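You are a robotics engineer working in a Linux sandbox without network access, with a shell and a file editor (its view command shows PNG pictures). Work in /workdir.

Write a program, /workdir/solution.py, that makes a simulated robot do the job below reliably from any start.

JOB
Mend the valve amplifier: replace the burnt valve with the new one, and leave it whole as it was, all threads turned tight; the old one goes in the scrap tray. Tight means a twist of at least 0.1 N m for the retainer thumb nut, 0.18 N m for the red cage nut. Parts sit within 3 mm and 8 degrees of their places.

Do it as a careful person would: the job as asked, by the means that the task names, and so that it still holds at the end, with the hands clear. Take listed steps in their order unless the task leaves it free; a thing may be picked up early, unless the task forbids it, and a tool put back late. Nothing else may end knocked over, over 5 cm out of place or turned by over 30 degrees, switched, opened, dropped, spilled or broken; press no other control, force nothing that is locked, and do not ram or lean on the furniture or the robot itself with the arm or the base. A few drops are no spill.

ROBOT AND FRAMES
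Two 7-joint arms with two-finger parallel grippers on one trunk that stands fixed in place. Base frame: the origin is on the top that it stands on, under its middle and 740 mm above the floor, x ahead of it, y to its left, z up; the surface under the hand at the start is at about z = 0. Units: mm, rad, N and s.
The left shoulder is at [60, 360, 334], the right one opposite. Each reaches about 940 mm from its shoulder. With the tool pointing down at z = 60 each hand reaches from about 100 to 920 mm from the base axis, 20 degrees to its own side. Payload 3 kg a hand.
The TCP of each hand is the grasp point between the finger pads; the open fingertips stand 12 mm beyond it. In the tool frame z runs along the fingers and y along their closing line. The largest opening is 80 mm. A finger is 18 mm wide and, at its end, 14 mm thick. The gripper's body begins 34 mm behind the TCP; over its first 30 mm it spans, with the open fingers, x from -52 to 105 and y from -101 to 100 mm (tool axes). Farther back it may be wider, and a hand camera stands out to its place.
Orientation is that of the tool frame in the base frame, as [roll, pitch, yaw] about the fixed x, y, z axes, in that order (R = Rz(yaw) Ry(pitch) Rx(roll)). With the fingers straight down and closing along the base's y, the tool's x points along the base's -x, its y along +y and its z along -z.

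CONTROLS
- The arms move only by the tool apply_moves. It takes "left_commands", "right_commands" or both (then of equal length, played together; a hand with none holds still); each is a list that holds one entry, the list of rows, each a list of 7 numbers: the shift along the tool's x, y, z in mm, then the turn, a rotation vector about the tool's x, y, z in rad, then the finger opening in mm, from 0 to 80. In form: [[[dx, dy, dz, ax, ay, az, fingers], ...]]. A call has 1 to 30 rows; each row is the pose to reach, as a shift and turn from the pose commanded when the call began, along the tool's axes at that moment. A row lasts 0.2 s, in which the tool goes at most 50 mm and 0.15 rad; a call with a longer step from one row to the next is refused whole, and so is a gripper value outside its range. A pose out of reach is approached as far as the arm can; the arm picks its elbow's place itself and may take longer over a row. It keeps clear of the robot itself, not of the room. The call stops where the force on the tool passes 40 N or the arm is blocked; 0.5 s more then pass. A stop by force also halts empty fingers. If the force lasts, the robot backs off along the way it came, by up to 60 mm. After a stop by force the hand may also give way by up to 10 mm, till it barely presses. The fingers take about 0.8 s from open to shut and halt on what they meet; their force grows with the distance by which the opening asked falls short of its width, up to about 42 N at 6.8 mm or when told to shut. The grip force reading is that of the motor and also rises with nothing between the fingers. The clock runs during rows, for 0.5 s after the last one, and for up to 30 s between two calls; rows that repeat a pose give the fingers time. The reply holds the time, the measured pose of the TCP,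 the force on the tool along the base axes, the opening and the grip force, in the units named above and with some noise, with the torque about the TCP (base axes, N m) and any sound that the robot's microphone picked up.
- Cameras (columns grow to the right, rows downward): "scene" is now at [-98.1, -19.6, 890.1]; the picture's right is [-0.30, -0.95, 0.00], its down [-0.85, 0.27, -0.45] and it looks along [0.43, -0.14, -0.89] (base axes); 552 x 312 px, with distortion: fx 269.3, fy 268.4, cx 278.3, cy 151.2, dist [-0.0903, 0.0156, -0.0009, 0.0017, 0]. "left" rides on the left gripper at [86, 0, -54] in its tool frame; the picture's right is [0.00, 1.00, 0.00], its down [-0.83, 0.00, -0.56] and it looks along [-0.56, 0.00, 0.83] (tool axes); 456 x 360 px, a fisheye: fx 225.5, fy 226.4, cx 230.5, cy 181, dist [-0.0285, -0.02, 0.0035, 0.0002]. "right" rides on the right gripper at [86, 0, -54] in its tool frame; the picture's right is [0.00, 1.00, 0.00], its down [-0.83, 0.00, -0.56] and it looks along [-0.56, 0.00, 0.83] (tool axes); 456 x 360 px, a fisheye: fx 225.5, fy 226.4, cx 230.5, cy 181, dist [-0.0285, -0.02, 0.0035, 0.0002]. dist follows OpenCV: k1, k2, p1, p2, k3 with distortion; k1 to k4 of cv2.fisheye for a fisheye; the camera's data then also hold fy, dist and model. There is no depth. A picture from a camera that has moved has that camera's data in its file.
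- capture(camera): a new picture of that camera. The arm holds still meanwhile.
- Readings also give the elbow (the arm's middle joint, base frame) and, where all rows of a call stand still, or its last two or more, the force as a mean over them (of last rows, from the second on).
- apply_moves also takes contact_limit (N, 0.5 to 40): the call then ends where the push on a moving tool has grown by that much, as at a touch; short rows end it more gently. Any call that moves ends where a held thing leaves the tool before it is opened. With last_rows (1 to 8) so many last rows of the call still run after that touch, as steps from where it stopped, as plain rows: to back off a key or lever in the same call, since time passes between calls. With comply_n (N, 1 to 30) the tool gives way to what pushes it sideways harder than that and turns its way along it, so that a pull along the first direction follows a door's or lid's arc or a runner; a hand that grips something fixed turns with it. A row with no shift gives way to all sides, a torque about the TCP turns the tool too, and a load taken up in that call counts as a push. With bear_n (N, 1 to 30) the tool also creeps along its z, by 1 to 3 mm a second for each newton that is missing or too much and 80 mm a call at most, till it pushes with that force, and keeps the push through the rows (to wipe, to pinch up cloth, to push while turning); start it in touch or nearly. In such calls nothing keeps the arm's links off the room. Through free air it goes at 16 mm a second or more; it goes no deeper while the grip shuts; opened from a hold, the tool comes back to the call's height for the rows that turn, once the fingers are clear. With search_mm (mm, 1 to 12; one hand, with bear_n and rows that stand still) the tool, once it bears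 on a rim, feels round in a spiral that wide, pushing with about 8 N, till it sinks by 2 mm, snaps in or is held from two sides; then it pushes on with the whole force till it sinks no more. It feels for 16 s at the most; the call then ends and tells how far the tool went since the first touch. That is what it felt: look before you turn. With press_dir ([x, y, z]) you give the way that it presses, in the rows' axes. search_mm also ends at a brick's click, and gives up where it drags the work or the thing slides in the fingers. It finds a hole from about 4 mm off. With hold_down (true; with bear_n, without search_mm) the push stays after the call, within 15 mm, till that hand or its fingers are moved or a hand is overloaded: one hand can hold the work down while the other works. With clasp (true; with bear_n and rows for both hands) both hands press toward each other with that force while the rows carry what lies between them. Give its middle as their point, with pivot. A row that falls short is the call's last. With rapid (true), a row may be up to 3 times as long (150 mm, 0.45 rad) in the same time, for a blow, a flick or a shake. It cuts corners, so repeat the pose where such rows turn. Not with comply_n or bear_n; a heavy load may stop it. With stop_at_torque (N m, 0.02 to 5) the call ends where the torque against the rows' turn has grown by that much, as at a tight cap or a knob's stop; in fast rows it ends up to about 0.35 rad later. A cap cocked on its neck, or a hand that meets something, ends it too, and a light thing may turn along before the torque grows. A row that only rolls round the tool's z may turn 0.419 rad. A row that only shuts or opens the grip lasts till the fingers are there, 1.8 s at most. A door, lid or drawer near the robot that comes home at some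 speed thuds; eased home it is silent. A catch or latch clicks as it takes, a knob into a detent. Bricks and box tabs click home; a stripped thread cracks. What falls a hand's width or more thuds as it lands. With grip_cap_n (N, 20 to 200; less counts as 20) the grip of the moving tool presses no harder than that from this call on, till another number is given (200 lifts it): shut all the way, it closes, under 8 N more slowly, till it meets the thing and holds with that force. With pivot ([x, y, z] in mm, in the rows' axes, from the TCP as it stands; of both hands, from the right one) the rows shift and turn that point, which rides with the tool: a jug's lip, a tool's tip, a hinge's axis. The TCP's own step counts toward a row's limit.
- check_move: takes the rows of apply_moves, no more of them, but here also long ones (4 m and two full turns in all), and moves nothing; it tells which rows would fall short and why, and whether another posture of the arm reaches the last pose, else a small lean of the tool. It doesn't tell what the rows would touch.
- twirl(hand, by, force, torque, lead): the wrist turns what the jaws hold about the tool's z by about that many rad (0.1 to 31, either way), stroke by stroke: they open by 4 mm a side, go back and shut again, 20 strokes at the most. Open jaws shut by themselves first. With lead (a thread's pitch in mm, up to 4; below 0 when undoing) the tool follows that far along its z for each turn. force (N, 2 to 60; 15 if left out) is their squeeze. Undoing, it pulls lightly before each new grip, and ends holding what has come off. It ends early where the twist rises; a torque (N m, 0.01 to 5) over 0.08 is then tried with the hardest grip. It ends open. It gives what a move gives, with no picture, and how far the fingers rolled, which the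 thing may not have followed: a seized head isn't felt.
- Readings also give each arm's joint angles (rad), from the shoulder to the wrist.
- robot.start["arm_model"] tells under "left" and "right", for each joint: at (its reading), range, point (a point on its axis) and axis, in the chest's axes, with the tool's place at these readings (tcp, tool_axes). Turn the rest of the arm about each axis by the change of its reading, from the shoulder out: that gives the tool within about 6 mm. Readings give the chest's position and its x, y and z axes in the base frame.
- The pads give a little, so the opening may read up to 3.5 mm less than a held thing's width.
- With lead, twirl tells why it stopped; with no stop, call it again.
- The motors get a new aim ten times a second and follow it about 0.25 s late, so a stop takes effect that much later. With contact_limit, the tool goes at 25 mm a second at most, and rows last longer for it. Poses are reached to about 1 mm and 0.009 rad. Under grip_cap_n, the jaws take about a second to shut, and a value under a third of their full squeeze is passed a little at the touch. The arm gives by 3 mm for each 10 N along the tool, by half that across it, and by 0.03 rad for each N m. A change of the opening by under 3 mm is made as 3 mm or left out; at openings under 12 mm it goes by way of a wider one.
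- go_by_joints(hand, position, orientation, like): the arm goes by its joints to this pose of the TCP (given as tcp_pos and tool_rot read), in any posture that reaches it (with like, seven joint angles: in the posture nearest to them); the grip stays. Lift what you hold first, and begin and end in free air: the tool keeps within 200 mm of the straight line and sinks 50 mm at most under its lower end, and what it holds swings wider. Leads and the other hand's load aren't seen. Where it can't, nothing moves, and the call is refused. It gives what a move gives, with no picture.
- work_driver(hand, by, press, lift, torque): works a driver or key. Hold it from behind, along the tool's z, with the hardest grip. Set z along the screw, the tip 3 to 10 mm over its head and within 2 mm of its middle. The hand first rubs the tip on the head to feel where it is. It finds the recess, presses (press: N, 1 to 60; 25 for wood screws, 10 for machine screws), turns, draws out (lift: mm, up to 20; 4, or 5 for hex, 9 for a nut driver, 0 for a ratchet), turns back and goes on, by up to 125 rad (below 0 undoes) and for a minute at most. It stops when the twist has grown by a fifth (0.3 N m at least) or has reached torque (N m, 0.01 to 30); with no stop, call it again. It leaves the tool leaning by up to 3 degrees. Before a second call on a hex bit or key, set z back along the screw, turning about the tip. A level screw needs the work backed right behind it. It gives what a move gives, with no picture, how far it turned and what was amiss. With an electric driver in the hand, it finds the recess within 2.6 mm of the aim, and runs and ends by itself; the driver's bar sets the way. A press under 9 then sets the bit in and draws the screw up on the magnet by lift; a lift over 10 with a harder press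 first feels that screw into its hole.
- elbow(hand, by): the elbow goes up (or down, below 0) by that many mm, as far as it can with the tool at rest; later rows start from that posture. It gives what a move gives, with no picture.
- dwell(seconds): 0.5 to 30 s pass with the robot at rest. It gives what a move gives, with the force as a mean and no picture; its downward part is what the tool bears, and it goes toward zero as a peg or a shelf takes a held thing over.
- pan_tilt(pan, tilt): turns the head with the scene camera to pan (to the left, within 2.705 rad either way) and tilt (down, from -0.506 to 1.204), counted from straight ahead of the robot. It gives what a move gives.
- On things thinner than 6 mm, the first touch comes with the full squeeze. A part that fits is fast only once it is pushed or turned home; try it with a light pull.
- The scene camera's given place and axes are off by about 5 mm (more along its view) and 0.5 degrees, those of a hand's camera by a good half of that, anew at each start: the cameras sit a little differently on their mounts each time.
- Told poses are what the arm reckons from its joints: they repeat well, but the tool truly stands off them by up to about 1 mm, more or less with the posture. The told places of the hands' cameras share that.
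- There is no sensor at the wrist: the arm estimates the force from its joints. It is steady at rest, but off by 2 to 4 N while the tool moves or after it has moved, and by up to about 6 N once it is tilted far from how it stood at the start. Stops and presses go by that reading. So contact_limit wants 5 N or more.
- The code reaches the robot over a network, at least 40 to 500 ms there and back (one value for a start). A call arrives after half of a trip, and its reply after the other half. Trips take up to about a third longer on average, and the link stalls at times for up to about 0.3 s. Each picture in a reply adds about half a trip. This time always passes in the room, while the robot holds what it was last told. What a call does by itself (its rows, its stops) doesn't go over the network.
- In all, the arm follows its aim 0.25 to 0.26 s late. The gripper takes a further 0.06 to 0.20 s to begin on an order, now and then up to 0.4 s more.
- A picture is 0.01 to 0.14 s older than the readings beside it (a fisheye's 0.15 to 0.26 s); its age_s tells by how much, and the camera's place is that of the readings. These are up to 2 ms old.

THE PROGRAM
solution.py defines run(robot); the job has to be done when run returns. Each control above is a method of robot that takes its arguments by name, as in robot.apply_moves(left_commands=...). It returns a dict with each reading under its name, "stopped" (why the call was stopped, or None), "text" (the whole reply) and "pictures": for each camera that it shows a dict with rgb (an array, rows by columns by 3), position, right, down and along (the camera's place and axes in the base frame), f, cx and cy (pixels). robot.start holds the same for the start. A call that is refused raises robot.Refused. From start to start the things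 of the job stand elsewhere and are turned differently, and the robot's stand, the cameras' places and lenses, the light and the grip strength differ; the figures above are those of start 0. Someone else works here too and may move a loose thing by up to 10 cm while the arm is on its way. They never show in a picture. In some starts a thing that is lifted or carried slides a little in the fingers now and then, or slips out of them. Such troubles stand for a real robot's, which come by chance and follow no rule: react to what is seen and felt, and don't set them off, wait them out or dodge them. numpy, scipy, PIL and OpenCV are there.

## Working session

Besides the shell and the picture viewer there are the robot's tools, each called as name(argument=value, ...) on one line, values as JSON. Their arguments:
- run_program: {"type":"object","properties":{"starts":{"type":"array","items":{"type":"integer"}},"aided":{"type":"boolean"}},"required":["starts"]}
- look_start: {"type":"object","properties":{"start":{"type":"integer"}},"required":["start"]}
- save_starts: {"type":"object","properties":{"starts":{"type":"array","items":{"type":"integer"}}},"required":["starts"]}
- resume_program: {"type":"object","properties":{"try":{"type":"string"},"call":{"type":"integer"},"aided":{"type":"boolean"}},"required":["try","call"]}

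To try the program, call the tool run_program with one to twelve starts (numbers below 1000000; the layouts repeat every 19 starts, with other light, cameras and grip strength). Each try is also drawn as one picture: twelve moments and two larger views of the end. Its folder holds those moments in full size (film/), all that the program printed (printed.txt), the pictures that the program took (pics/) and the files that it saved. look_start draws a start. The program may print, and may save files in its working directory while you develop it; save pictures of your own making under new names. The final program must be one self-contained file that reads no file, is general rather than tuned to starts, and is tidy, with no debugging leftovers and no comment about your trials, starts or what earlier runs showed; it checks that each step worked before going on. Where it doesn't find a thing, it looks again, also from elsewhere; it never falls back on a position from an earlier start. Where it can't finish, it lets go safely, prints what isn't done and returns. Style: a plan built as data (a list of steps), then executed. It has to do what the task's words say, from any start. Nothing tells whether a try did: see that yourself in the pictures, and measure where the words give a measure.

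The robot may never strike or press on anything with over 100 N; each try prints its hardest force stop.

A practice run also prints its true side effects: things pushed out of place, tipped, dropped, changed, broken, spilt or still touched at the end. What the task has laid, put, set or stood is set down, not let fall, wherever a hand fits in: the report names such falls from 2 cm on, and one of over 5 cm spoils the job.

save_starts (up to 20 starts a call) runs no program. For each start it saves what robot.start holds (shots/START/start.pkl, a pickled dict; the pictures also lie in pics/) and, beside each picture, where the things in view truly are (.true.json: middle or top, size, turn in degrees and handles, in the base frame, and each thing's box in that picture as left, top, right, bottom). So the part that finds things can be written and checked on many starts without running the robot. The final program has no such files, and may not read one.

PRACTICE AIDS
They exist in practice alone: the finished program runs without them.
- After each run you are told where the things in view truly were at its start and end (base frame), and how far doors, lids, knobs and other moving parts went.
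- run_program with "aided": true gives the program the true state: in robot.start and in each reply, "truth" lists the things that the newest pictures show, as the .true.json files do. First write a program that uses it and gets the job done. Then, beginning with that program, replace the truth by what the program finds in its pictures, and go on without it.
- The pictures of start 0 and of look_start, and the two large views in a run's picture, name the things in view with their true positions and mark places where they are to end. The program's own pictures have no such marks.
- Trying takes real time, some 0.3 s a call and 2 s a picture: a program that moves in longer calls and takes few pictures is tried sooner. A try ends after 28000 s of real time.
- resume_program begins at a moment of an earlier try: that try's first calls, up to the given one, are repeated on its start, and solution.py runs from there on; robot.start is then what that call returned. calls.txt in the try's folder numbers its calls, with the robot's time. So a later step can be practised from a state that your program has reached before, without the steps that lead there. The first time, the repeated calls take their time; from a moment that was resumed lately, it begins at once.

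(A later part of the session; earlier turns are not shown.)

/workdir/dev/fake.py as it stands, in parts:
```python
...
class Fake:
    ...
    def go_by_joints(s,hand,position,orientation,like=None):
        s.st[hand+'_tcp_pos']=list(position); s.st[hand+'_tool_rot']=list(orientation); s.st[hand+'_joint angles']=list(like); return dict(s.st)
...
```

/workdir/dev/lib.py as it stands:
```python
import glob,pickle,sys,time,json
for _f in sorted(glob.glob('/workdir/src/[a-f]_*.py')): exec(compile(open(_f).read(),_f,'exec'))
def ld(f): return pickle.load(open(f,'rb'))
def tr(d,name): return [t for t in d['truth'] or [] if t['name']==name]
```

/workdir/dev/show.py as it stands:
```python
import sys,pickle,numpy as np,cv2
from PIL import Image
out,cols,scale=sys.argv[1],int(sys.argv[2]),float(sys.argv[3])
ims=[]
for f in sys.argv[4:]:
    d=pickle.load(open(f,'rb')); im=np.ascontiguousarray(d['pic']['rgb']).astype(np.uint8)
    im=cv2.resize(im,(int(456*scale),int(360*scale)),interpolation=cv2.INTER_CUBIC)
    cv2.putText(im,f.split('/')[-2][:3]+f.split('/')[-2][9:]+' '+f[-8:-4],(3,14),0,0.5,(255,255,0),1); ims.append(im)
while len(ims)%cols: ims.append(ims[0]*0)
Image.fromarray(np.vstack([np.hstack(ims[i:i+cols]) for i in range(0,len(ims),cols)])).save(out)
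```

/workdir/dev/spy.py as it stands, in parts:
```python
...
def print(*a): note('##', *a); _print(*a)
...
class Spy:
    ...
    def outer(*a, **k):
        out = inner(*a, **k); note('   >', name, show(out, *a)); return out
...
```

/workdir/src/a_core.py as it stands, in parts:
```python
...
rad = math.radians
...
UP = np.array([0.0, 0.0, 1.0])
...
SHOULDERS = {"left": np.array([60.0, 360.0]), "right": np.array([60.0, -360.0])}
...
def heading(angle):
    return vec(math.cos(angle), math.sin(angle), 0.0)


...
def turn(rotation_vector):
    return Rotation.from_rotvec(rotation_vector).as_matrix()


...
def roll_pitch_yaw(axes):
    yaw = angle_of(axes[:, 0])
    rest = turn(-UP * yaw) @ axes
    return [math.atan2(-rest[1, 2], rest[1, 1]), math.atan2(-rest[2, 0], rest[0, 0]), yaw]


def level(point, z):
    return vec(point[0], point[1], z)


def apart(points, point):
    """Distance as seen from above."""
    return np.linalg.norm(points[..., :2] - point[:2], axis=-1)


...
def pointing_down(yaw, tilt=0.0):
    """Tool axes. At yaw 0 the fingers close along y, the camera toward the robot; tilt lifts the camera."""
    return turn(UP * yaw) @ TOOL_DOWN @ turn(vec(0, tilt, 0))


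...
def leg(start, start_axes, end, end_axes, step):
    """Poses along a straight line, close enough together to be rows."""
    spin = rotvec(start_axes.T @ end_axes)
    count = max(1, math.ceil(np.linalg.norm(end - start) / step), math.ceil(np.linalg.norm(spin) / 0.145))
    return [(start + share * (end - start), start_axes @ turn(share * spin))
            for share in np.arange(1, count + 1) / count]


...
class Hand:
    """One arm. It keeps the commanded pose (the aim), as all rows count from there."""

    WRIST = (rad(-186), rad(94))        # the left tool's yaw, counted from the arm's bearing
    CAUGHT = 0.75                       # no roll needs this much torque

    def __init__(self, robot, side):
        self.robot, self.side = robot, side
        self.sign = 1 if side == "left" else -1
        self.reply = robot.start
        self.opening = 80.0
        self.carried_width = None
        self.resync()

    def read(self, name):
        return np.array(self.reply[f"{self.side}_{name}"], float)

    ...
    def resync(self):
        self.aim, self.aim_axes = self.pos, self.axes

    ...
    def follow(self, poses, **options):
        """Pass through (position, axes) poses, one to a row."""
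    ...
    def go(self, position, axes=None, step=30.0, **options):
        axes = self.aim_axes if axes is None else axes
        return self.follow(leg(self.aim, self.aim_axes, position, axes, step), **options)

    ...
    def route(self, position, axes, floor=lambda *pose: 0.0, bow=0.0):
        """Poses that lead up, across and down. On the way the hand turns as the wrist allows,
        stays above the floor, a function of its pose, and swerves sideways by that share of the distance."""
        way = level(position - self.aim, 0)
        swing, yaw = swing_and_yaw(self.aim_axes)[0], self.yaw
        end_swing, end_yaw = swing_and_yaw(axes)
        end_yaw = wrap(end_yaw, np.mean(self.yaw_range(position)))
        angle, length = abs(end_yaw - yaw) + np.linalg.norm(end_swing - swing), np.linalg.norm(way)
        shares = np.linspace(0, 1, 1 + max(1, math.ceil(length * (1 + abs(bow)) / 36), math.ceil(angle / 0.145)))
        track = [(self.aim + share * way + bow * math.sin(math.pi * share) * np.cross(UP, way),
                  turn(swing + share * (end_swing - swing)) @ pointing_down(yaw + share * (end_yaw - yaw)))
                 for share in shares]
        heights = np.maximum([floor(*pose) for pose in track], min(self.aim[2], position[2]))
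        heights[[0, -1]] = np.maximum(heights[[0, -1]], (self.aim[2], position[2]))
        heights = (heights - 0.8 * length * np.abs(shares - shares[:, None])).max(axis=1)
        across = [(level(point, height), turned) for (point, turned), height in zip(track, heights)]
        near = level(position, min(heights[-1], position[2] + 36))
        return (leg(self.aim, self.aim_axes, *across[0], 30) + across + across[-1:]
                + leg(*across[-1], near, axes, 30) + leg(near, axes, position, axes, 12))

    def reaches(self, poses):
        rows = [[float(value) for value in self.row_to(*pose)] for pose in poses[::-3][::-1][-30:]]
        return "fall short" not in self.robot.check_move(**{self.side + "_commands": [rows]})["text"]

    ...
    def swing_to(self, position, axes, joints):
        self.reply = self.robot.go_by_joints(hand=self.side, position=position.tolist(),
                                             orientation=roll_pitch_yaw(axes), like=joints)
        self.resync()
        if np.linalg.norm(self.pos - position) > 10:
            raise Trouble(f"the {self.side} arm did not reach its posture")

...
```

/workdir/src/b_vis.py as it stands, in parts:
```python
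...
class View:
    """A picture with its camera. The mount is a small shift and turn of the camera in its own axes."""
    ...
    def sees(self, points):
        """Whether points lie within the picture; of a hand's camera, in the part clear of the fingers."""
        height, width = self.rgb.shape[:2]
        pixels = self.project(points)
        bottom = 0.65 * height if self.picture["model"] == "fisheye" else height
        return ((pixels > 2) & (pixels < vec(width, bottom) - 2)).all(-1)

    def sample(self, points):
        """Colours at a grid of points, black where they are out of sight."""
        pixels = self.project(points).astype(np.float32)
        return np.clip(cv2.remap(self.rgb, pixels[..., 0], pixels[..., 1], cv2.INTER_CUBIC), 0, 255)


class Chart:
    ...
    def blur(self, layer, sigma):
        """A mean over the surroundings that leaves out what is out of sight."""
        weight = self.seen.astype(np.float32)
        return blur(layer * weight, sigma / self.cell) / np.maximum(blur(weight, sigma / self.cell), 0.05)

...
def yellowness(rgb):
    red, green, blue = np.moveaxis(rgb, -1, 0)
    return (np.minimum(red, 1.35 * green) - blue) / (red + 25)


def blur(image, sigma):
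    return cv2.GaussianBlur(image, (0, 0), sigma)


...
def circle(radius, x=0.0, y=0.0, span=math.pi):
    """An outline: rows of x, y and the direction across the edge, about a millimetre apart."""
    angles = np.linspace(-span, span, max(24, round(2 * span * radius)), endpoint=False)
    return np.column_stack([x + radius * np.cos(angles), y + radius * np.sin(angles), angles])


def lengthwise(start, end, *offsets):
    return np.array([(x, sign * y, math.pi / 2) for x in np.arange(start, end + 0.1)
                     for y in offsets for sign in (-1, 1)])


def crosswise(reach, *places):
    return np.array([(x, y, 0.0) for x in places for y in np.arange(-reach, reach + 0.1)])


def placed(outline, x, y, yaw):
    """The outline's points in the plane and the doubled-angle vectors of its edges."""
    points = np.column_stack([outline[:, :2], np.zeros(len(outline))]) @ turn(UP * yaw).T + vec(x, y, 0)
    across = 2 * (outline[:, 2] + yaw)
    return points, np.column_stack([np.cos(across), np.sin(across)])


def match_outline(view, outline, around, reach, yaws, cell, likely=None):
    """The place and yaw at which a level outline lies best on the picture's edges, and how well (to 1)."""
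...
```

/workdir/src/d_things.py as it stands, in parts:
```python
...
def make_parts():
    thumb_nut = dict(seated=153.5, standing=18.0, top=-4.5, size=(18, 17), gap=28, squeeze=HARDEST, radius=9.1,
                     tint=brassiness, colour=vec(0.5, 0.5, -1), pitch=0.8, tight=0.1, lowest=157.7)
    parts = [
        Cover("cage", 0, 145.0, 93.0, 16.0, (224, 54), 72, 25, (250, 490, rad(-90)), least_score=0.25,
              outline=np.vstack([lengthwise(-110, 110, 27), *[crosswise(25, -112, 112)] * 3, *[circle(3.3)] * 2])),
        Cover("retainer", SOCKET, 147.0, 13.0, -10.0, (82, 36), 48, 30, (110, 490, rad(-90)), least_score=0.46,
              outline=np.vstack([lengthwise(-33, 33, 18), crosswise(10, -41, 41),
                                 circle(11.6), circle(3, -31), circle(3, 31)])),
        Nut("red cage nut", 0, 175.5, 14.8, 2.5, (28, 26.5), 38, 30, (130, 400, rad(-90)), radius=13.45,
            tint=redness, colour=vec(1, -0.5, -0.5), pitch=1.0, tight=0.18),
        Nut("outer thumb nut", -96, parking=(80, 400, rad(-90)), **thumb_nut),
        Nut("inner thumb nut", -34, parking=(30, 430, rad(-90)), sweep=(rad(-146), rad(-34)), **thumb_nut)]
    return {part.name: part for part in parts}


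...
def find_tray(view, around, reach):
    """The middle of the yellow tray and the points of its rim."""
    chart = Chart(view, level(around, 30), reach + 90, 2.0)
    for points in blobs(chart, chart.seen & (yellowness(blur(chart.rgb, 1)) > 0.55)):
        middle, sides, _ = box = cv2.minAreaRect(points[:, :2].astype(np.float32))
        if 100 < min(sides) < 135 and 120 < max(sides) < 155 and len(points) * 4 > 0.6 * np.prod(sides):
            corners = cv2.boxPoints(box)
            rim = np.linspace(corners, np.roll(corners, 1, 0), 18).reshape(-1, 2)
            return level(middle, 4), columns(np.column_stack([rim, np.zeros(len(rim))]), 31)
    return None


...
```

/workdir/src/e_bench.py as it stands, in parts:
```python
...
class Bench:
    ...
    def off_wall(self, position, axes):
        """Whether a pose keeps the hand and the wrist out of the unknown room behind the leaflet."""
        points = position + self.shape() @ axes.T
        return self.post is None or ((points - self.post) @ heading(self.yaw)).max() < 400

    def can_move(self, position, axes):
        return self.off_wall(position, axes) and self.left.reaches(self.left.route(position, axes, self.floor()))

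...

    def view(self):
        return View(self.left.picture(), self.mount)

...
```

```bash
cd /workdir; grep -n "take" runs/017_start29/log.txt | grep PIC; grep -A2 "lift_off.locate.*PIC\|put_back.take.*PIC" runs/017_start29/log.txt | sed -e "s/('new valve[^)]*)//; s/('burnt[^)]*)//; s/('leaflet[^)]*)//g; s/('nut[^)]*)//g; s/('red[^)]*)//g" | cut -c1-200
```

```text
389:337 put_back.take.locate.overlook PIC left [411.0, 500.0, 156.0]
393:339 put_back.take PIC left [411.0, 586.0, 70.0]
412:357 do_up.start_thread.take.locate.overlook PIC left [367.0, 422.0, 193.0]
416:359 do_up.start_thread.take PIC left [368.0, 508.0, 86.0]
481:415 do_up.start_thread.take.locate.overlook PIC left [344.0, 485.0, 194.0]
485:417 do_up.start_thread.take PIC left [344.0, 571.0, 88.0]
587:510 put_back.take.locate.overlook PIC left [550.0, 469.0, 354.0]
591:512 put_back.take PIC left [549.0, 568.0, 184.0]
595:515 put_back.take.locate.overlook PIC left [550.0, 482.0, 354.0]
599:517 put_back.take PIC left [549.0, 581.0, 184.0]
603:520 put_back.take.locate.overlook PIC left [550.0, 494.0, 355.0]
607:522 put_back.take PIC left [550.0, 594.0, 184.0]
625:536 put_back.take.locate.overlook PIC left [553.0, 452.0, 352.0]
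629:538 put_back.take PIC left [553.0, 531.0, 182.0]
633:541 put_back.take.locate.overlook PIC left [553.0, 444.0, 352.0]
637:543 put_back.take PIC left [554.0, 530.0, 182.0]
641:546 put_back.take.locate.overlook PIC left [552.0, 443.0, 352.0]
645:548 put_back.take PIC left [554.0, 519.0, 182.0]
665:567 do_up.start_thread.take.locate.overlook PIC left [430.0, 410.0, 145.0]
669:569 do_up.start_thread.take PIC left [430.0, 496.0, 92.0]
89 lift_off.locate.overlook PIC left [550.0, 458.0, 353.0]
      TRUE [('cage', [552.0, 458.0, 55.0], -90, 0), , , , ]
   > match_outline ([551.5, 468.6, 109.0], -90.0, np.float64(0.47))
--
246 lift_off.locate.overlook PIC left [412.0, 500.0, 163.0]
      TRUE [('retainer', [413.0, 502.0, 5.0], -90, 0), ('cage', [552.0, 458.0, 55.0], -90, 0), , , , , , ('amplifier', [348.0, 9.0, 87.0], -90, 0), ]
   > match_outline ([411.3, 501.2, 3.0], -90.0, np.float64(0.56))
--
337 put_back.take.locate.overlook PIC left [411.0, 500.0, 156.0]
      TRUE [('retainer', [413.0, 502.0, 5.0], -90, 0), ('cage', [552.0, 458.0, 55.0], -90, 0), , , , , , ('amplifier', [348.0, 9.0, 87.0], -90, 0), ]
   > match_outline ([411.3, 500.8, 3.0], -90.0, np.float64(0.56))
--
339 put_back.take PIC left [411.0, 586.0, 70.0]
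      TRUE [('retainer', [413.0, 502.0, 5.0], -90, 0), ('cage', [552.0, 458.0, 55.0], -90, 0), , , , , , ]
   > match_outline ([411.2, 501.1, 3.0], -91.0, np.float64(0.6))
--
510 put_back.take.locate.overlook PIC left [550.0, 469.0, 354.0]
      TRUE [('cage', [552.0, 458.0, 55.0], -90, 0), , , , ]
   > match_outline ([551.2, 482.0, 109.0], -89.8, np.float64(0.47))
--
512 put_back.take PIC left [549.0, 568.0, 184.0]
      TRUE [('cage', [552.0, 458.0, 55.0], -90, 0), , , , ]
   > match_outline ([551.4, 470.2, 109.0], -89.9, np.float64(0.45))
--
515 put_back.take.locate.overlook PIC left [550.0, 482.0, 354.0]
      TRUE [('cage', [552.0, 458.0, 55.0], -90, 0), , , , ]
   > match_outline ([551.2, 494.8, 109.0], -89.7, np.float64(0.45))
--
517 put_back.take PIC left [549.0, 581.0, 184.0]
      TRUE [('cage', [552.0, 458.0, 55.0], -90, 0), , , , ]
   > match_outline ([551.4, 481.3, 109.0], -89.8, np.float64(0.38))
--
520 put_back.take.locate.overlook PIC left [550.0, 494.0, 355.0]
      TRUE [('cage', [552.0, 458.0, 55.0], -90, 0), , , , ]
   > match_outline ([551.2, 508.5, 109.0], -89.6, np.float64(0.43))
--
522 put_back.take PIC left [550.0, 594.0, 184.0]
      TRUE [('cage', [552.0, 458.0, 55.0], -90, 0), , , , ]
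   > match_outline ([551.7, 495.5, 109.0], -89.7, np.float64(0.38))
--
536 put_back.take.locate.overlook PIC left [553.0, 452.0, 352.0]
      TRUE [('cage', [556.0, 435.0, 55.0], -90, 0), , , , ]
   > match_outline ([554.9, 446.3, 109.0], -90.1, np.float64(0.46))
--
538 put_back.take PIC left [553.0, 531.0, 182.0]
      TRUE [('cage', [556.0, 435.0, 55.0], -90, 0), , , , ]
   > match_outline ([554.9, 432.7, 109.0], -90.0, np.float64(0.57))
--
541 put_back.take.locate.overlook PIC left [553.0, 444.0, 352.0]
      TRUE [('cage', [556.0, 435.0, 55.0], -90, 0), , , , ]
   > match_outline ([554.9, 445.3, 109.0], -90.0, np.float64(0.48))
--
543 put_back.take PIC left [554.0, 530.0, 182.0]
      TRUE [('cage', [556.0, 435.0, 55.0], -90, 0), , , , ]
   > match_outline ([554.9, 431.7, 109.0], -90.0, np.float64(0.56))
--
546 put_back.take.locate.overlook PIC left [552.0, 443.0, 352.0]
      TRUE [('cage', [556.0, 435.0, 55.0], -90, 0), , , , ]
   > match_outline ([554.9, 434.6, 109.0], -90.0, np.float64(0.47))
--
548 put_back.take PIC left [554.0, 519.0, 182.0]
      TRUE [('cage', [556.0, 435.0, 55.0], -90, 0), , , , ]
   > match_outline ([554.9, 421.0, 109.0], -90.0, np.float64(0.43))
```

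```bash
cd /workdir; python3 dev/show.py dev/o.png 2 1.5 runs/017_start29/c0089.pkl runs/017_start29/c0512.pkl runs/017_start28/c00{8,9}?.pkl runs/017_start29/c0339.pkl; ls runs/017_start28/c00{8,9}?.pkl
```

```text
runs/017_start28/c0085.pkl
runs/017_start28/c0099.pkl
```

View /workdir/dev/o.png

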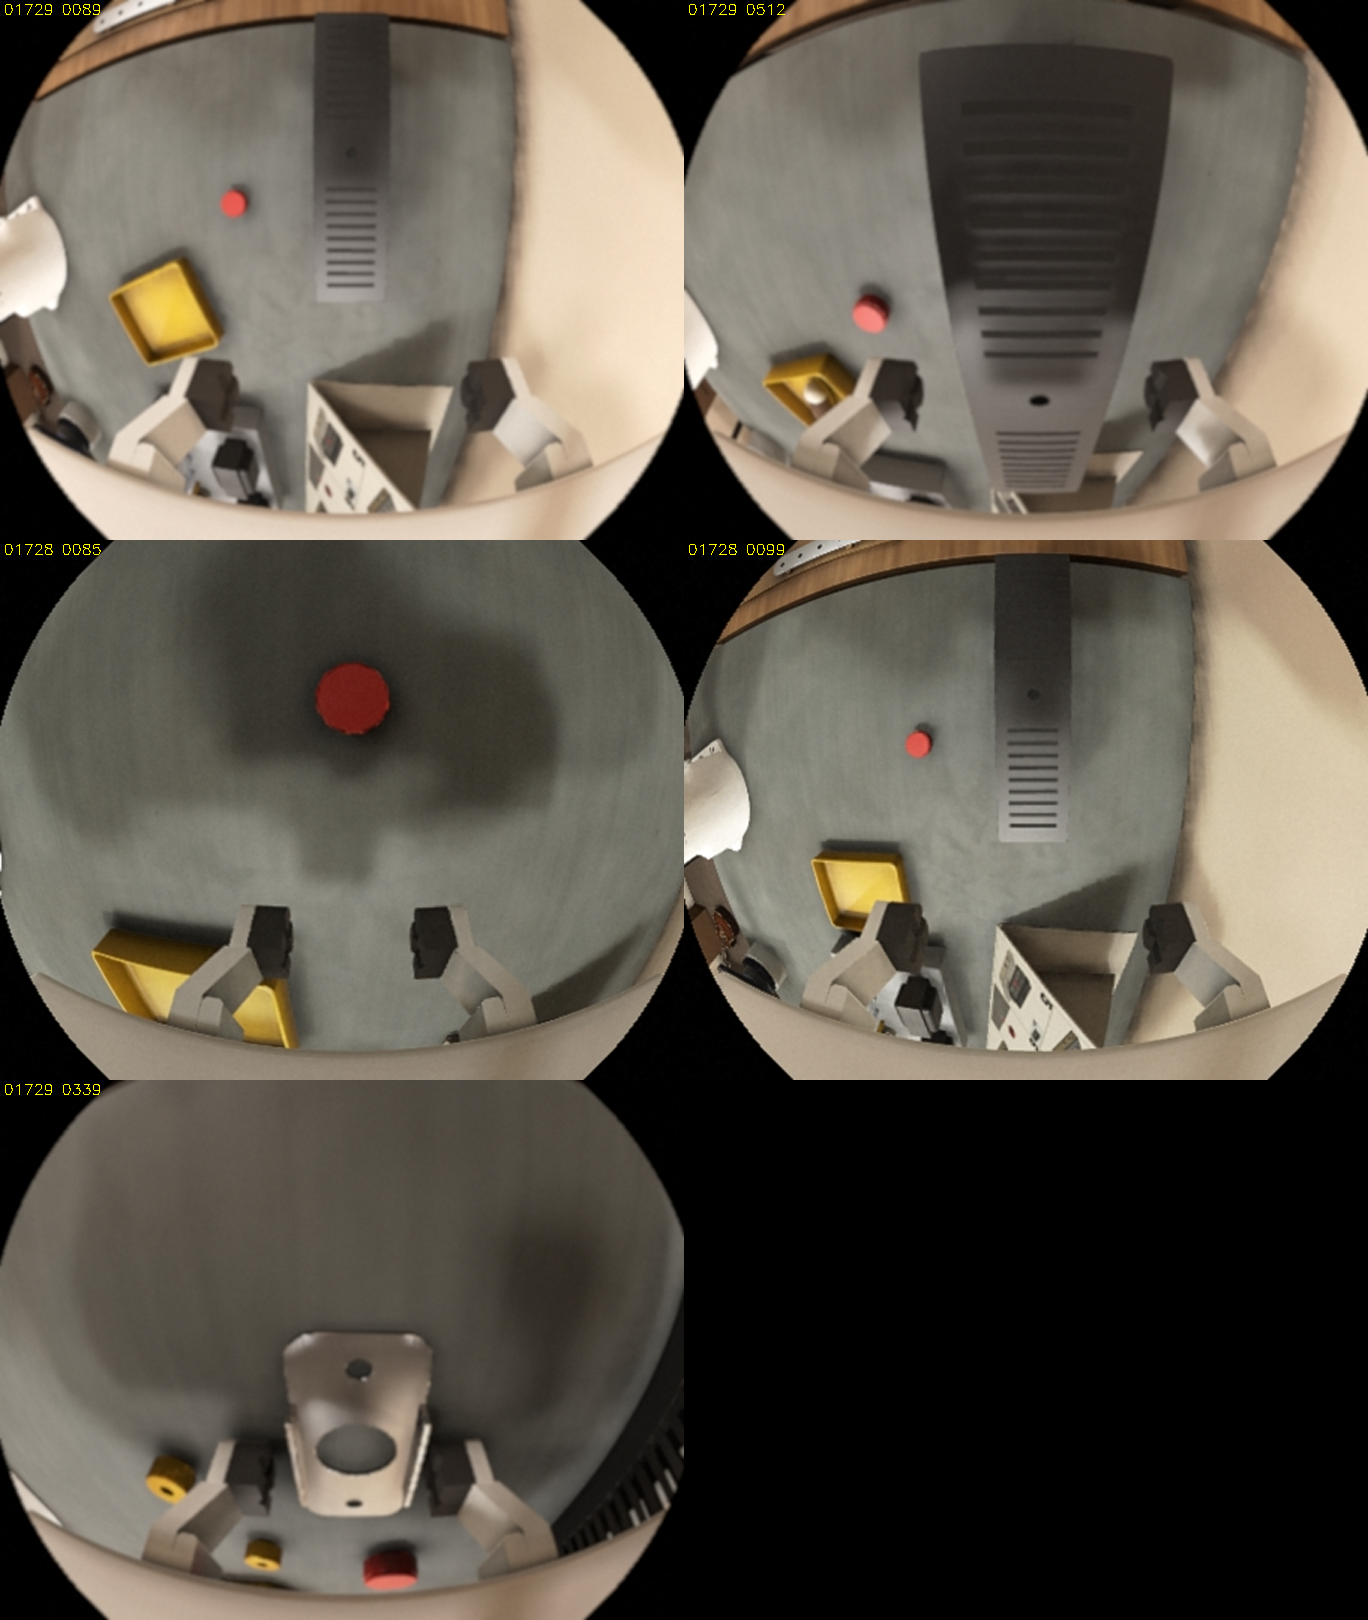

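```bash
cd /workdir; cat > dev/t20.py <<'E'
exec(open('dev/lib.py').read())
from PIL import Image
ims=[]
for f in ('runs/017_start29/c0089.pkl','runs/017_start29/c0512.pkl','runs/017_start28/c0099.pkl'):
    d=ld(f); t=tr(d,'valve cage')[0]; v=View(d['pic'],d['mount'])
    xs=np.arange(-125,125,0.25); ys=np.arange(-35,35,0.25)
    P=np.stack([*np.meshgrid(xs,ys),np.zeros((len(ys),len(xs)))],-1)@turn(UP*rad(t['yaw'])).T+level(t['centre'],109)
    im=v.sample(P); ims.append(np.clip(im*1.8,0,255))
    prof=im[np.abs(ys)<10].mean((0,2)); prof=prof-cv2.GaussianBlur(prof[None],(0,0),16)[0]
    print([float(xs[i]) for i in range(8,len(xs)-8) if prof[i]==prof[i-8:i+9].min() and prof[i]<-2])
Image.fromarray(np.vstack(ims).astype(np.uint8)).save('dev/o.png')
E
python3 dev/t20.py
```

```text
[-108.5, -25.25, 2.25, 27.0, 36.0, 45.0, 54.0, 63.25, 72.25, 81.5, 90.25, 99.75, 115.75]
[-111.5, -98.5, -89.0, -83.25, -79.0, -74.0, -69.75, -65.0, -61.75, -55.75, -51.25, -42.25, -33.25, -24.0, -12.5, 2.75, 30.0, 39.5, 48.75, 58.0, 67.5, 76.75, 86.0, 95.75, 105.75]
[-109.75, -24.75, 2.0, 27.0, 36.5, 45.25, 54.5, 63.25, 72.25, 81.5, 90.5, 99.5, 115.25]
```

View /workdir/dev/o.png

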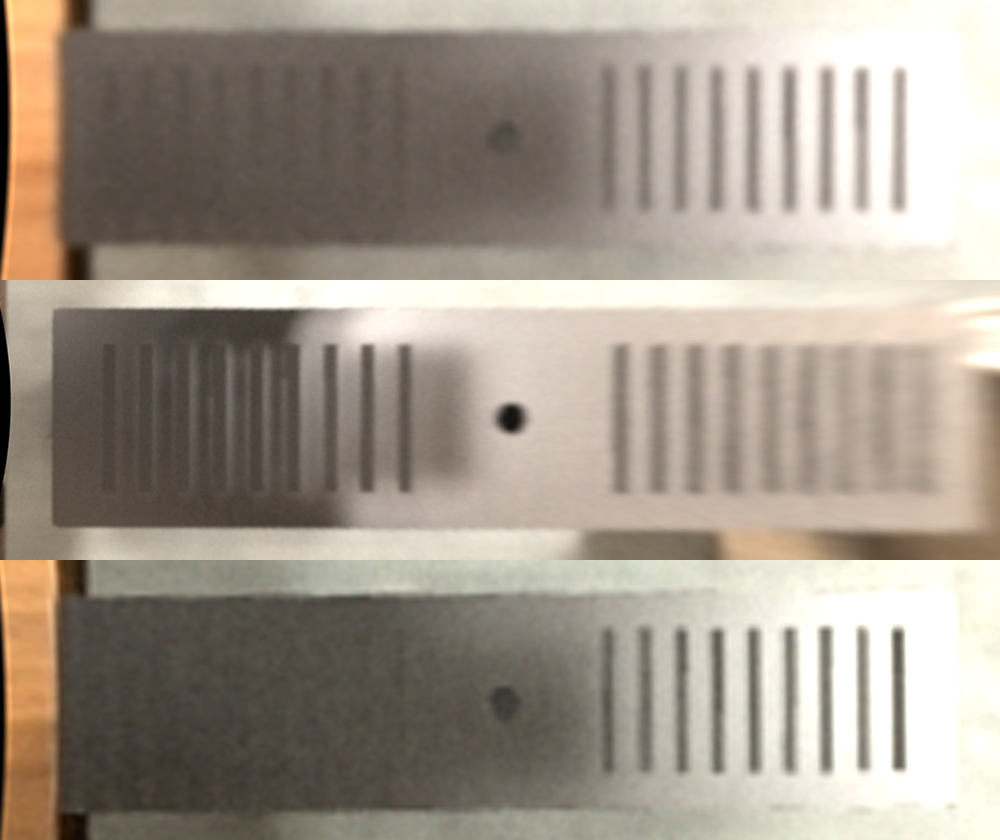

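```bash
cd /workdir; cat > dev/t21.py <<'E'
exec(open('dev/lib.py').read())
def bars(places, direction):
    return np.array([(sign*x+edge, y, direction) for x in places for sign in (-1,1) for edge in (-1.5,1.5) for y in np.linspace(-14,14,6)])
O=np.vstack([lengthwise(-110, 110, 27), *[crosswise(25, -112, 112)] * 2, *[circle(3.3)] * 3, bars(range(26,99,9),0), *[bars((17,107),math.pi/2)]*3])
old=make_parts()['cage'].outline
rng=np.random.default_rng(0)
for f in sorted(glob.glob('runs/01[4-7]_*/c*.pkl')):
    d=ld(f); t=tr(d,'valve cage')
    if not t or t[0]['centre'][2]>60 or t[0]['tilt']>5: continue
    t=t[0]; c=level(t['centre'],109); v=View(d['pic'],d['mount'])
    if apart(v.eye,c)>130 or v.eye[2]<170 or not ('locate' in d['where'] or 'take' in d['where']) or 'nut' in d['where'] or 'undo' in d['where'] or 'start_thread' in d['where']: continue
    if not v.sees(c) and v.eye[2]>200: continue
    out=[]
    for o in (old,O):
        for off in (-7,7):
            p,y,s=match_outline(v,o,c+off*heading(rad(t['yaw'])),15,rad(t['yaw'])+np.radians(np.arange(-8,9,2)),0.6)
            e=turn(UP*rad(t['yaw'])).T@(p-c); out.append('%5.1f %4.1f %.2f'%(e[0],e[1],s))
    print(f[5:],int(v.eye[2]),' | '.join(out))
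E
python3 dev/t21.py
```

```text
014_start0/c0089.pkl 353   1.0  0.6 0.59 |   0.9  0.6 0.59 |   0.7  0.4 0.44 |   0.9  0.4 0.44
014_start0/c0611.pkl 353   0.7 -0.6 0.60 |   0.8 -0.6 0.60 |   0.6 -0.6 0.43 |   0.7 -0.7 0.42
014_start0/c0613.pkl 182   6.2 -0.3 0.68 |   6.2 -0.3 0.68 |   5.7 -0.3 0.45 |   5.8 -0.3 0.45
014_start0/c0616.pkl 353   0.6 -0.7 0.54 |   0.6 -0.7 0.54 |   0.3 -0.7 0.40 |   0.4 -0.7 0.40
014_start0/c0618.pkl 182   5.9 -0.1 0.68 |   5.9 -0.1 0.68 |   5.2 -0.2 0.44 |   5.2 -0.1 0.44
014_start0/c0621.pkl 352   0.5 -0.3 0.55 |   0.5 -0.3 0.55 |   0.5 -0.3 0.40 |   0.5 -0.3 0.40
014_start0/c0623.pkl 182   5.4 -0.4 0.68 |   5.5 -0.4 0.68 |   5.1 -0.4 0.45 |   5.1 -0.5 0.45
014_start1/c0091.pkl 352   0.3 -0.3 0.57 |   0.2 -0.3 0.57 |   0.0 -0.2 0.43 |   0.1 -0.3 0.42
014_start12/c0087.pkl 353  -0.3  0.8 0.60 |  -0.4  0.8 0.60 |  -0.5  0.8 0.44 |  -0.5  0.8 0.44
014_start12/c0618.pkl 354  -0.4  1.0 0.62 |  -0.4  1.0 0.62 |  -0.6  1.0 0.46 |  -0.6  0.9 0.46
014_start12/c0620.pkl 185   0.7  1.5 0.65 |   0.6  1.4 0.65 |   0.9  1.4 0.49 |   0.8  1.4 0.49
014_start3/c0097.pkl 354   0.4 -0.6 0.52 |   0.3 -0.6 0.52 |   0.3 -0.6 0.41 |   0.3 -0.6 0.41
014_start9/c0088.pkl 355   0.4 -0.0 0.48 |   0.2 -0.0 0.48 |  -0.1 -0.0 0.35 |  -0.1 -0.0 0.35
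015_start12/c0254.pkl 350  -1.3  0.2 0.58 |  -1.1  0.2 0.58 |  -1.2  0.3 0.44 |  -1.1  0.2 0.44
016_start12/c0194.pkl 351  -0.0  0.4 0.58 |  -0.0  0.4 0.58 |  -0.2  0.4 0.43 |  -0.2  0.4 0.43
016_start4/c0200.pkl 355  -0.0 -0.4 0.59 |   0.0 -0.4 0.59 |  -0.0 -0.4 0.44 |  -0.1 -0.4 0.44
017_start23/c0097.pkl 350  -0.4 -0.2 0.60 |  -0.4 -0.2 0.61 |  -0.8 -0.2 0.46 |  -0.7 -0.2 0.46
017_start25/c0096.pkl 352  -0.5  0.2 0.58 |  -0.5  0.2 0.58 |  -0.7  0.3 0.46 |  -0.7  0.2 0.46
017_start26/c0088.pkl 352   0.0  0.2 0.56 |   0.0  0.1 0.56 |   0.4  0.3 0.44 |   0.5  0.3 0.44
017_start27/c0096.pkl 356  -0.9  0.7 0.54 |  -0.9  0.7 0.54 |  -0.9  0.8 0.43 |  -1.0  0.7 0.43
017_start28/c0099.pkl 350   1.4  0.3 0.52 |   1.3  0.3 0.52 |   1.3  0.3 0.41 |   1.3  0.3 0.41
017_start28/c0530.pkl 352   1.0  0.2 0.51 |   1.0  0.2 0.51 |   0.9  0.2 0.40 |   1.0  0.2 0.40
017_start28/c0532.pkl 182   4.2  0.5 0.44 |   4.3  0.5 0.44 |   3.8  0.5 0.38 |   3.8  0.5 0.38
017_start29/c0089.pkl 349 -10.4 -0.6 0.47 |   1.4 -0.6 0.43 |   1.2 -0.6 0.34 |   1.1 -0.6 0.34
017_start29/c0510.pkl 351 -23.9 -0.9 0.47 |   0.2 -0.6 0.44 |   0.9 -0.6 0.36 |   0.9 -0.6 0.36
017_start29/c0512.pkl 181   0.0 -0.6 0.46 |   0.2 -0.6 0.46 |   0.7 -0.6 0.39 |   0.8 -0.5 0.39
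017_start29/c0515.pkl 351   1.0 -0.6 0.46 |   0.8 -0.6 0.46 |   0.9 -0.6 0.38 |   1.1 -0.6 0.39
017_start29/c0517.pkl 181 -19.2 -0.6 0.42 |   0.6 -0.4 0.42 |   1.3 -0.4 0.35 |   1.1 -0.4 0.35
017_start29/c0520.pkl 352  -8.8 -0.6 0.46 |  -9.0 -0.6 0.46 |   1.6 -0.6 0.37 |   1.6 -0.6 0.37
017_start29/c0536.pkl 348 -11.4 -1.2 0.46 |   0.6 -1.2 0.47 |   0.6 -1.2 0.39 |   0.5 -1.2 0.39
017_start29/c0538.pkl 179   2.4 -1.1 0.57 |   2.6 -1.1 0.57 |   2.5 -1.0 0.46 |   2.7 -0.9 0.46
017_start29/c0541.pkl 349 -10.3 -1.2 0.48 |   0.7 -1.0 0.47 |   0.6 -1.1 0.39 |   0.5 -1.1 0.39
017_start29/c0543.pkl 179   3.4 -1.2 0.56 |   3.2 -1.2 0.56 |   3.1 -1.2 0.45 |   3.2 -1.2 0.45
017_start29/c0546.pkl 349   0.4 -1.2 0.47 |   0.6 -1.2 0.47 |   0.4 -1.2 0.39 |   0.5 -1.2 0.39
017_start29/c0548.pkl 180   3.1 -1.2 0.39 |  14.0 -1.2 0.43 |   3.1 -1.2 0.36 |   2.9 -1.2 0.36
017_start30/c0089.pkl 351   0.6  0.0 0.61 |   0.7  0.0 0.61 |   0.6  0.0 0.46 |   0.7  0.0 0.46
017_start31/c0107.pkl 352   1.0 -2.0 0.56 |   1.0 -1.9 0.56 |   0.9 -1.9 0.44 |   0.9 -1.9 0.44
017_start31/c0550.pkl 352   0.6 -1.8 0.53 |   0.7 -1.8 0.53 |   0.5 -1.8 0.41 |   0.5 -1.8 0.41
017_start31/c0552.pkl 182   8.0 -0.9 0.57 |   7.9 -1.0 0.57 |   2.7 -0.9 0.43 |   2.7 -0.9 0.43
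017_start34/c0089.pkl 348   0.8 -0.3 0.53 |   0.8 -0.3 0.53 |   0.7 -0.3 0.42 |   0.7 -0.3 0.42
017_start37/c0106.pkl 352  -1.2  1.8 0.62 |  -1.1  1.8 0.62 |  -0.9  1.8 0.48 |  -0.9  1.8 0.48
```

```bash
cd /workdir; cp -r src dev/old/src_017; python3 - <<'E'
import re
def sub(f,a,b,n=1):
    s=open(f).read(); assert s.count(a)>=1,(f,a); assert n==0 or s.count(a)==n,(f,a,s.count(a)); open(f,'w').write(s.replace(a,b))
A,B,C,D,Eb,F=['src/'+x for x in ('a_core.py','b_vis.py','c_room.py','d_things.py','e_bench.py','f_job.py')]
# routes keep the arm from folding up
sub(A,'''    CAUGHT = 0.75                       # no roll needs this much torque
''','''    CAUGHT = 0.75                       # no roll needs this much torque
    FOLDED = 335.0                      # nearer to its shoulder the hand may meet the robot's body
''')
sub(A,'''        track = [(self.aim + share * way + bow * math.sin(math.pi * share) * np.cross(UP, way),
                  turn(swing + share * (end_swing - swing)) @ pointing_down(yaw + share * (end_yaw - yaw)))
                 for share in shares]
''','''        shoulder = level(SHOULDERS[self.side], 0)
        points = self.aim + np.outer(shares, way) + np.outer(bow * np.sin(math.pi * shares), np.cross(UP, way))
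        radii = apart(points, shoulder)
        least = np.interp(shares, (0, 0.2, 0.8, 1), np.minimum((radii[0], np.inf, np.inf, radii[-1]), self.FOLDED))
        points = shoulder + (points - shoulder) * np.maximum(least / radii, 1)[:, None]
        track = [(point, turn(swing + share * (end_swing - swing)) @ pointing_down(yaw + share * (end_yaw - yaw)))
                 for point, share in zip(points, shares)]
''')
sub(A,'''        across = [(level(point, height), turned) for (point, turned), height in zip(track, heights)]
        near = level(position, min(heights[-1], position[2] + 36))
        return (leg(self.aim, self.aim_axes, *across[0], 30) + across + across[-1:]
                + leg(*across[-1], near, axes, 30) + leg(near, axes, position, axes, 12))
''','''        tops = [(level(point, height), turned) for (point, turned), height in zip(track, heights)]
        across = [pose for start, end in zip(tops[:1] + tops, tops + tops[-1:]) for pose in leg(*start, *end, 48)]
        near = level(position, min(heights[-1], position[2] + 36))
        return (leg(self.aim, self.aim_axes, *tops[0], 30) + across
                + leg(*tops[-1], near, axes, 30) + leg(near, axes, position, axes, 12))
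''')
sub(A,'''        self.reply = self.robot.go_by_joints(hand=self.side, position=position.tolist(),
                                             orientation=roll_pitch_yaw(axes), like=joints)
        self.resync()
''','''        """Go to a pose in the posture nearest to the given joint angles, or else straight there."""
        try:
            self.reply = self.robot.go_by_joints(hand=self.side, position=position.tolist(),
                                                 orientation=roll_pitch_yaw(axes), like=joints)
        except self.robot.Refused:
            self.go(position, axes)
        self.resync()
''')
sub(B,'''def placed(''','''def slots(places, direction=0.0):
    """Narrow slots across an outline, at both sides of its middle. A quarter turn stands for their absence."""
    return np.array([(sign * x + edge, y, direction) for x in places for sign in (-1, 1)
                     for edge in (-1.5, 1.5) for y in np.linspace(-14, 14, 6)])


def placed(''')
sub(D,'''(250, 490, rad(-90)), least_score=0.25,
              outline=np.vstack([lengthwise(-110, 110, 27), *[crosswise(25, -112, 112)] * 3, *[circle(3.3)] * 2])),''',
'''(210, 570, 0), least_score=0.22,
              outline=np.vstack([lengthwise(-110, 110, 27), slots(range(26, 99, 9)), *[crosswise(25, -112, 112)] * 2,
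                                 *[circle(3.3), slots((17, 107), rad(90))] * 3])),''')
sub(D,"(110, 490, rad(-90))","(275, 400, rad(-90))")
sub(D,"(130, 400, rad(-90))","(120, 475, rad(-90))")
sub(D,"(80, 400, rad(-90))","(145, 400, rad(-90))")
sub(D,"(30, 430, rad(-90))","(205, 400, rad(-90))")
sub(D,"> 0.27:","> 0.15:")
sub(D,"(yellowness(blur(chart.rgb, 1)) > 0.55)","(yellowness(blur(chart.rgb, 1)) > 0.38)")
s=open(Eb).read()
i,j=s.index("    def can_move("),s.index("    def view(self)")
s=s[:i]+'''    def routes(self, position, axes):
        """Ways to a pose over all that is in the way, the best first: round tall things if that stays lower."""
        floor = self.floor()
        routes = {bow: self.left.route(position, axes, floor, bow) for bow in (0, 0.12, -0.12, 0.24, -0.24)}
        cost = {bow: np.mean([point[2] for point, _ in route]) + 120 * abs(bow) for bow, route in routes.items()}
        return [routes[bow] for bow in sorted(cost, key=cost.get)]

    def way_to(self, position, axes):
        """The best route that the arm can follow, if there is one."""
        if self.off_wall(position, axes) and self.left.reaches([(position, axes)]):
            return next(filter(self.left.reaches, self.routes(position, axes)), None)
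        return None

    def move(self, position, axes):
        routes = self.routes(position, axes)
        self.left.follow(next(filter(self.left.reaches, routes), routes[0]))

    def move_to_first(self, poses):
        """Go to the first of the poses that the arm can get to. Returns it, or None."""
        for pose in itertools.islice(poses, 12):
            route = self.way_to(*pose)
            if route:
                self.left.follow(route)
                return pose
        return None

'''+s[j:]
open(Eb,'w').write(s)
E
grep -n "short" runs/017_start28/log.txt | grep CHECK | head -5; sed -n 1,200p runs/017_start28/log.txt | grep -c CHECK
```

```text
47:20 look_round.overlook.can_move.reaches CHECK left hand would fall short: row 10, 11, 12, 13 (row 10: joint 2, 7 at its end (1 is at the shoulder); short by 22.0 mm and 2.164 rad; another posture of the arm
48:21 look_round.overlook.can_move.reaches CHECK left hand would fall short: row 10, 11 (row 10: joint 2, 7 at its end (1 is at the shoulder); short by 24.0 mm and 2.286 rad; another posture of the arm reaches
49:22 look_round.overlook.can_move.reaches CHECK left hand would fall short: row 9, 10, 11, 12, 13, 14 (row 9: joint 2, 7 at its end (1 is at the shoulder); short by 20.0 mm and 2.112 rad; another posture of t
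321:276 fit_new_valve.pick_up.locate_valve.valve_guesses.overlook.can_move.reaches CHECK left hand would fall short: row 10, 11, 12 (row 10: the arm would meet the robot's body; short by 6.0 mm and 0.785 rad; another posture of the arm reaches the l
3
```

```bash
cd /workdir; for f in runs/01[1-7]_*/log.txt; do grep -B3 "lost what it held" $f | grep -v TRUE | grep -v TEXT | sed -e "s#^#${f:5:11} #" | cut -c1-230; done 2>/dev/null | head -40
```

```text
013_start0/ 59 t144 undo.comes_up.feel L [304.2, -87.3, 193.0] yaw 33 tilt 0 F [1.5, 1.5, 1.0] Tz -0.15 w 27.3 28.0 {'contact_limit': 8}  
013_start0/ 60 t145 undo.lift L [303.9, -87.1, 203.1] yaw 33 tilt 0 F [-0.5, 0.9, -1.5] Tz -0.17 w 27.3 28.3   
013_start0/ 61 t151 undo.park.move.travel L [444.0, 322.9, 56.0] yaw -90 tilt 0 F [0.1, 1.9, 0.4] Tz 0.17 w 5.2 0.2  STOP stopped in row 25 (left hand): the held thing left the tool; the commanded pose is now the measured one 
013_start0/ ## Mishap: the left hand lost what it held.
014_start0/ 355 t767 put_back.take.lift L [632.1, 325.3, 37.5] yaw -90 tilt 0 F [-0.5, 1.8, -1.6] Tz -0.19 w 35.3 25.5   
014_start0/ 356 t769 put_back.lower_onto.move.travel L [632.9, 324.3, 196.4] yaw -90 tilt 0 F [0.7, 2.5, -0.2] Tz -0.06 w 10.8 0.1  STOP stopped in row 6 (left hand): the held thing left the tool; the commanded pose is now the mea
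014_start0/ ## Mishap: the left hand lost what it held.
014_start0/ --
014_start0/ 368 t788 put_back.take.lift L [633.1, 324.9, 37.6] yaw -83 tilt 0 F [1.2, 1.1, -1.8] Tz -0.05 w 35.3 27.2   
014_start0/ 369 t790 put_back.lower_onto.move.travel L [633.9, 325.6, 147.2] yaw -83 tilt 0 F [0.5, 1.4, -0.5] Tz -0.03 w 17.1 0.1  STOP stopped in row 4 (left hand): the held thing left the tool; the commanded pose is now the mea
014_start0/ ## Mishap: the left hand lost what it held.
014_start3/ 375 t796 put_back.take.lift L [634.9, 318.9, 37.5] yaw 90 tilt 0 F [0.3, 0.0, -2.3] Tz -0.17 w 35.4 24.9   
014_start3/ 376 t802 put_back.lower_onto.move.travel L [360.8, -66.9, 316.0] yaw -58 tilt 1 F [1.8, -0.1, -0.5] Tz -0.22 w 23.1 0.1  STOP stopped in row 29 (left hand): the held thing left the tool; the commanded pose is now the m
014_start3/ ## Mishap: the left hand lost what it held.
017_start23 ## Mishap while freeing the hands: stopped in row 8 (left hand): the force on the tool passed its limit at 44 N (the readings are from after the stop); the commanded pose is now the measured one.
017_start23 253 t524 lift_off.move L [301.5, -100.6, 193.0] yaw -90 tilt 0 F [-0.3, -0.1, -0.1] Tz -0.17 w 48.4 0.1   
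017_start23 ## Mishap: the left hand lost what it held.
017_start25 76 t143 undo.lift L [304.8, -38.0, 203.5] yaw 35 tilt 0 F [0.6, -0.3, -0.6] Tz 0.11 w 25.6 24.1   
017_start25 77 t147 undo.park.move L [430.2, 364.0, 63.0] yaw -89 tilt 0 F [0.1, -0.8, -0.7] Tz 0.18 w 5.9 0.0  STOP stopped in row 20 (left hand): the held thing left the tool; the commanded pose is now the measured one 
017_start25 ## Mishap: the left hand lost what it held.
017_start25 --
017_start25 ## Mishap while freeing the hands: stopped in row 7 (left hand): the force on the tool passed its limit at 40 N (the readings are from after the stop); the commanded pose is now the measured one.
017_start25 249 t476 lift_off.move L [304.3, -101.2, 195.0] yaw -90 tilt 0 F [0.6, -0.9, 0.5] Tz 0.11 w 48.4 0.1   
017_start25 ## Mishap: the left hand lost what it held.
017_start26 ## Mishap while freeing the hands: stopped in row 7 (left hand): the force on the tool passed its limit at 40 N (the readings are from after the stop); the commanded pose is now the measured one.
017_start26 246 t520 lift_off.move L [253.7, -102.7, 197.1] yaw -90 tilt 0 F [0.1, 0.7, 0.3] Tz 0.04 w 48.6 0.0   
017_start26 ## Mishap: the left hand lost what it held.
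017_start30 ## Mishap while freeing the hands: stopped in row 11 (left hand): the force on the tool passed its limit at 40 N (the readings are from after the stop); the commanded pose is now the measured one.
017_start30 241 t483 lift_off.move L [252.8, -103.3, 194.0] yaw -90 tilt 0 F [1.6, -1.1, 0.9] Tz -0.04 w 47.9 0.1   
017_start30 ## Mishap: the left hand lost what it held.
017_start37 ## Mishap while freeing the hands: stopped in row 9 (left hand): the force on the tool passed its limit at 40 N (the readings are from after the stop); the commanded pose is now the measured one.
017_start37 262 t492 lift_off.move L [255.6, -104.4, 194.4] yaw -90 tilt 0 F [-0.5, 1.1, 0.3] Tz 0.01 w 48.5 0.0   
017_start37 ## Mishap: the left hand lost what it held.
```

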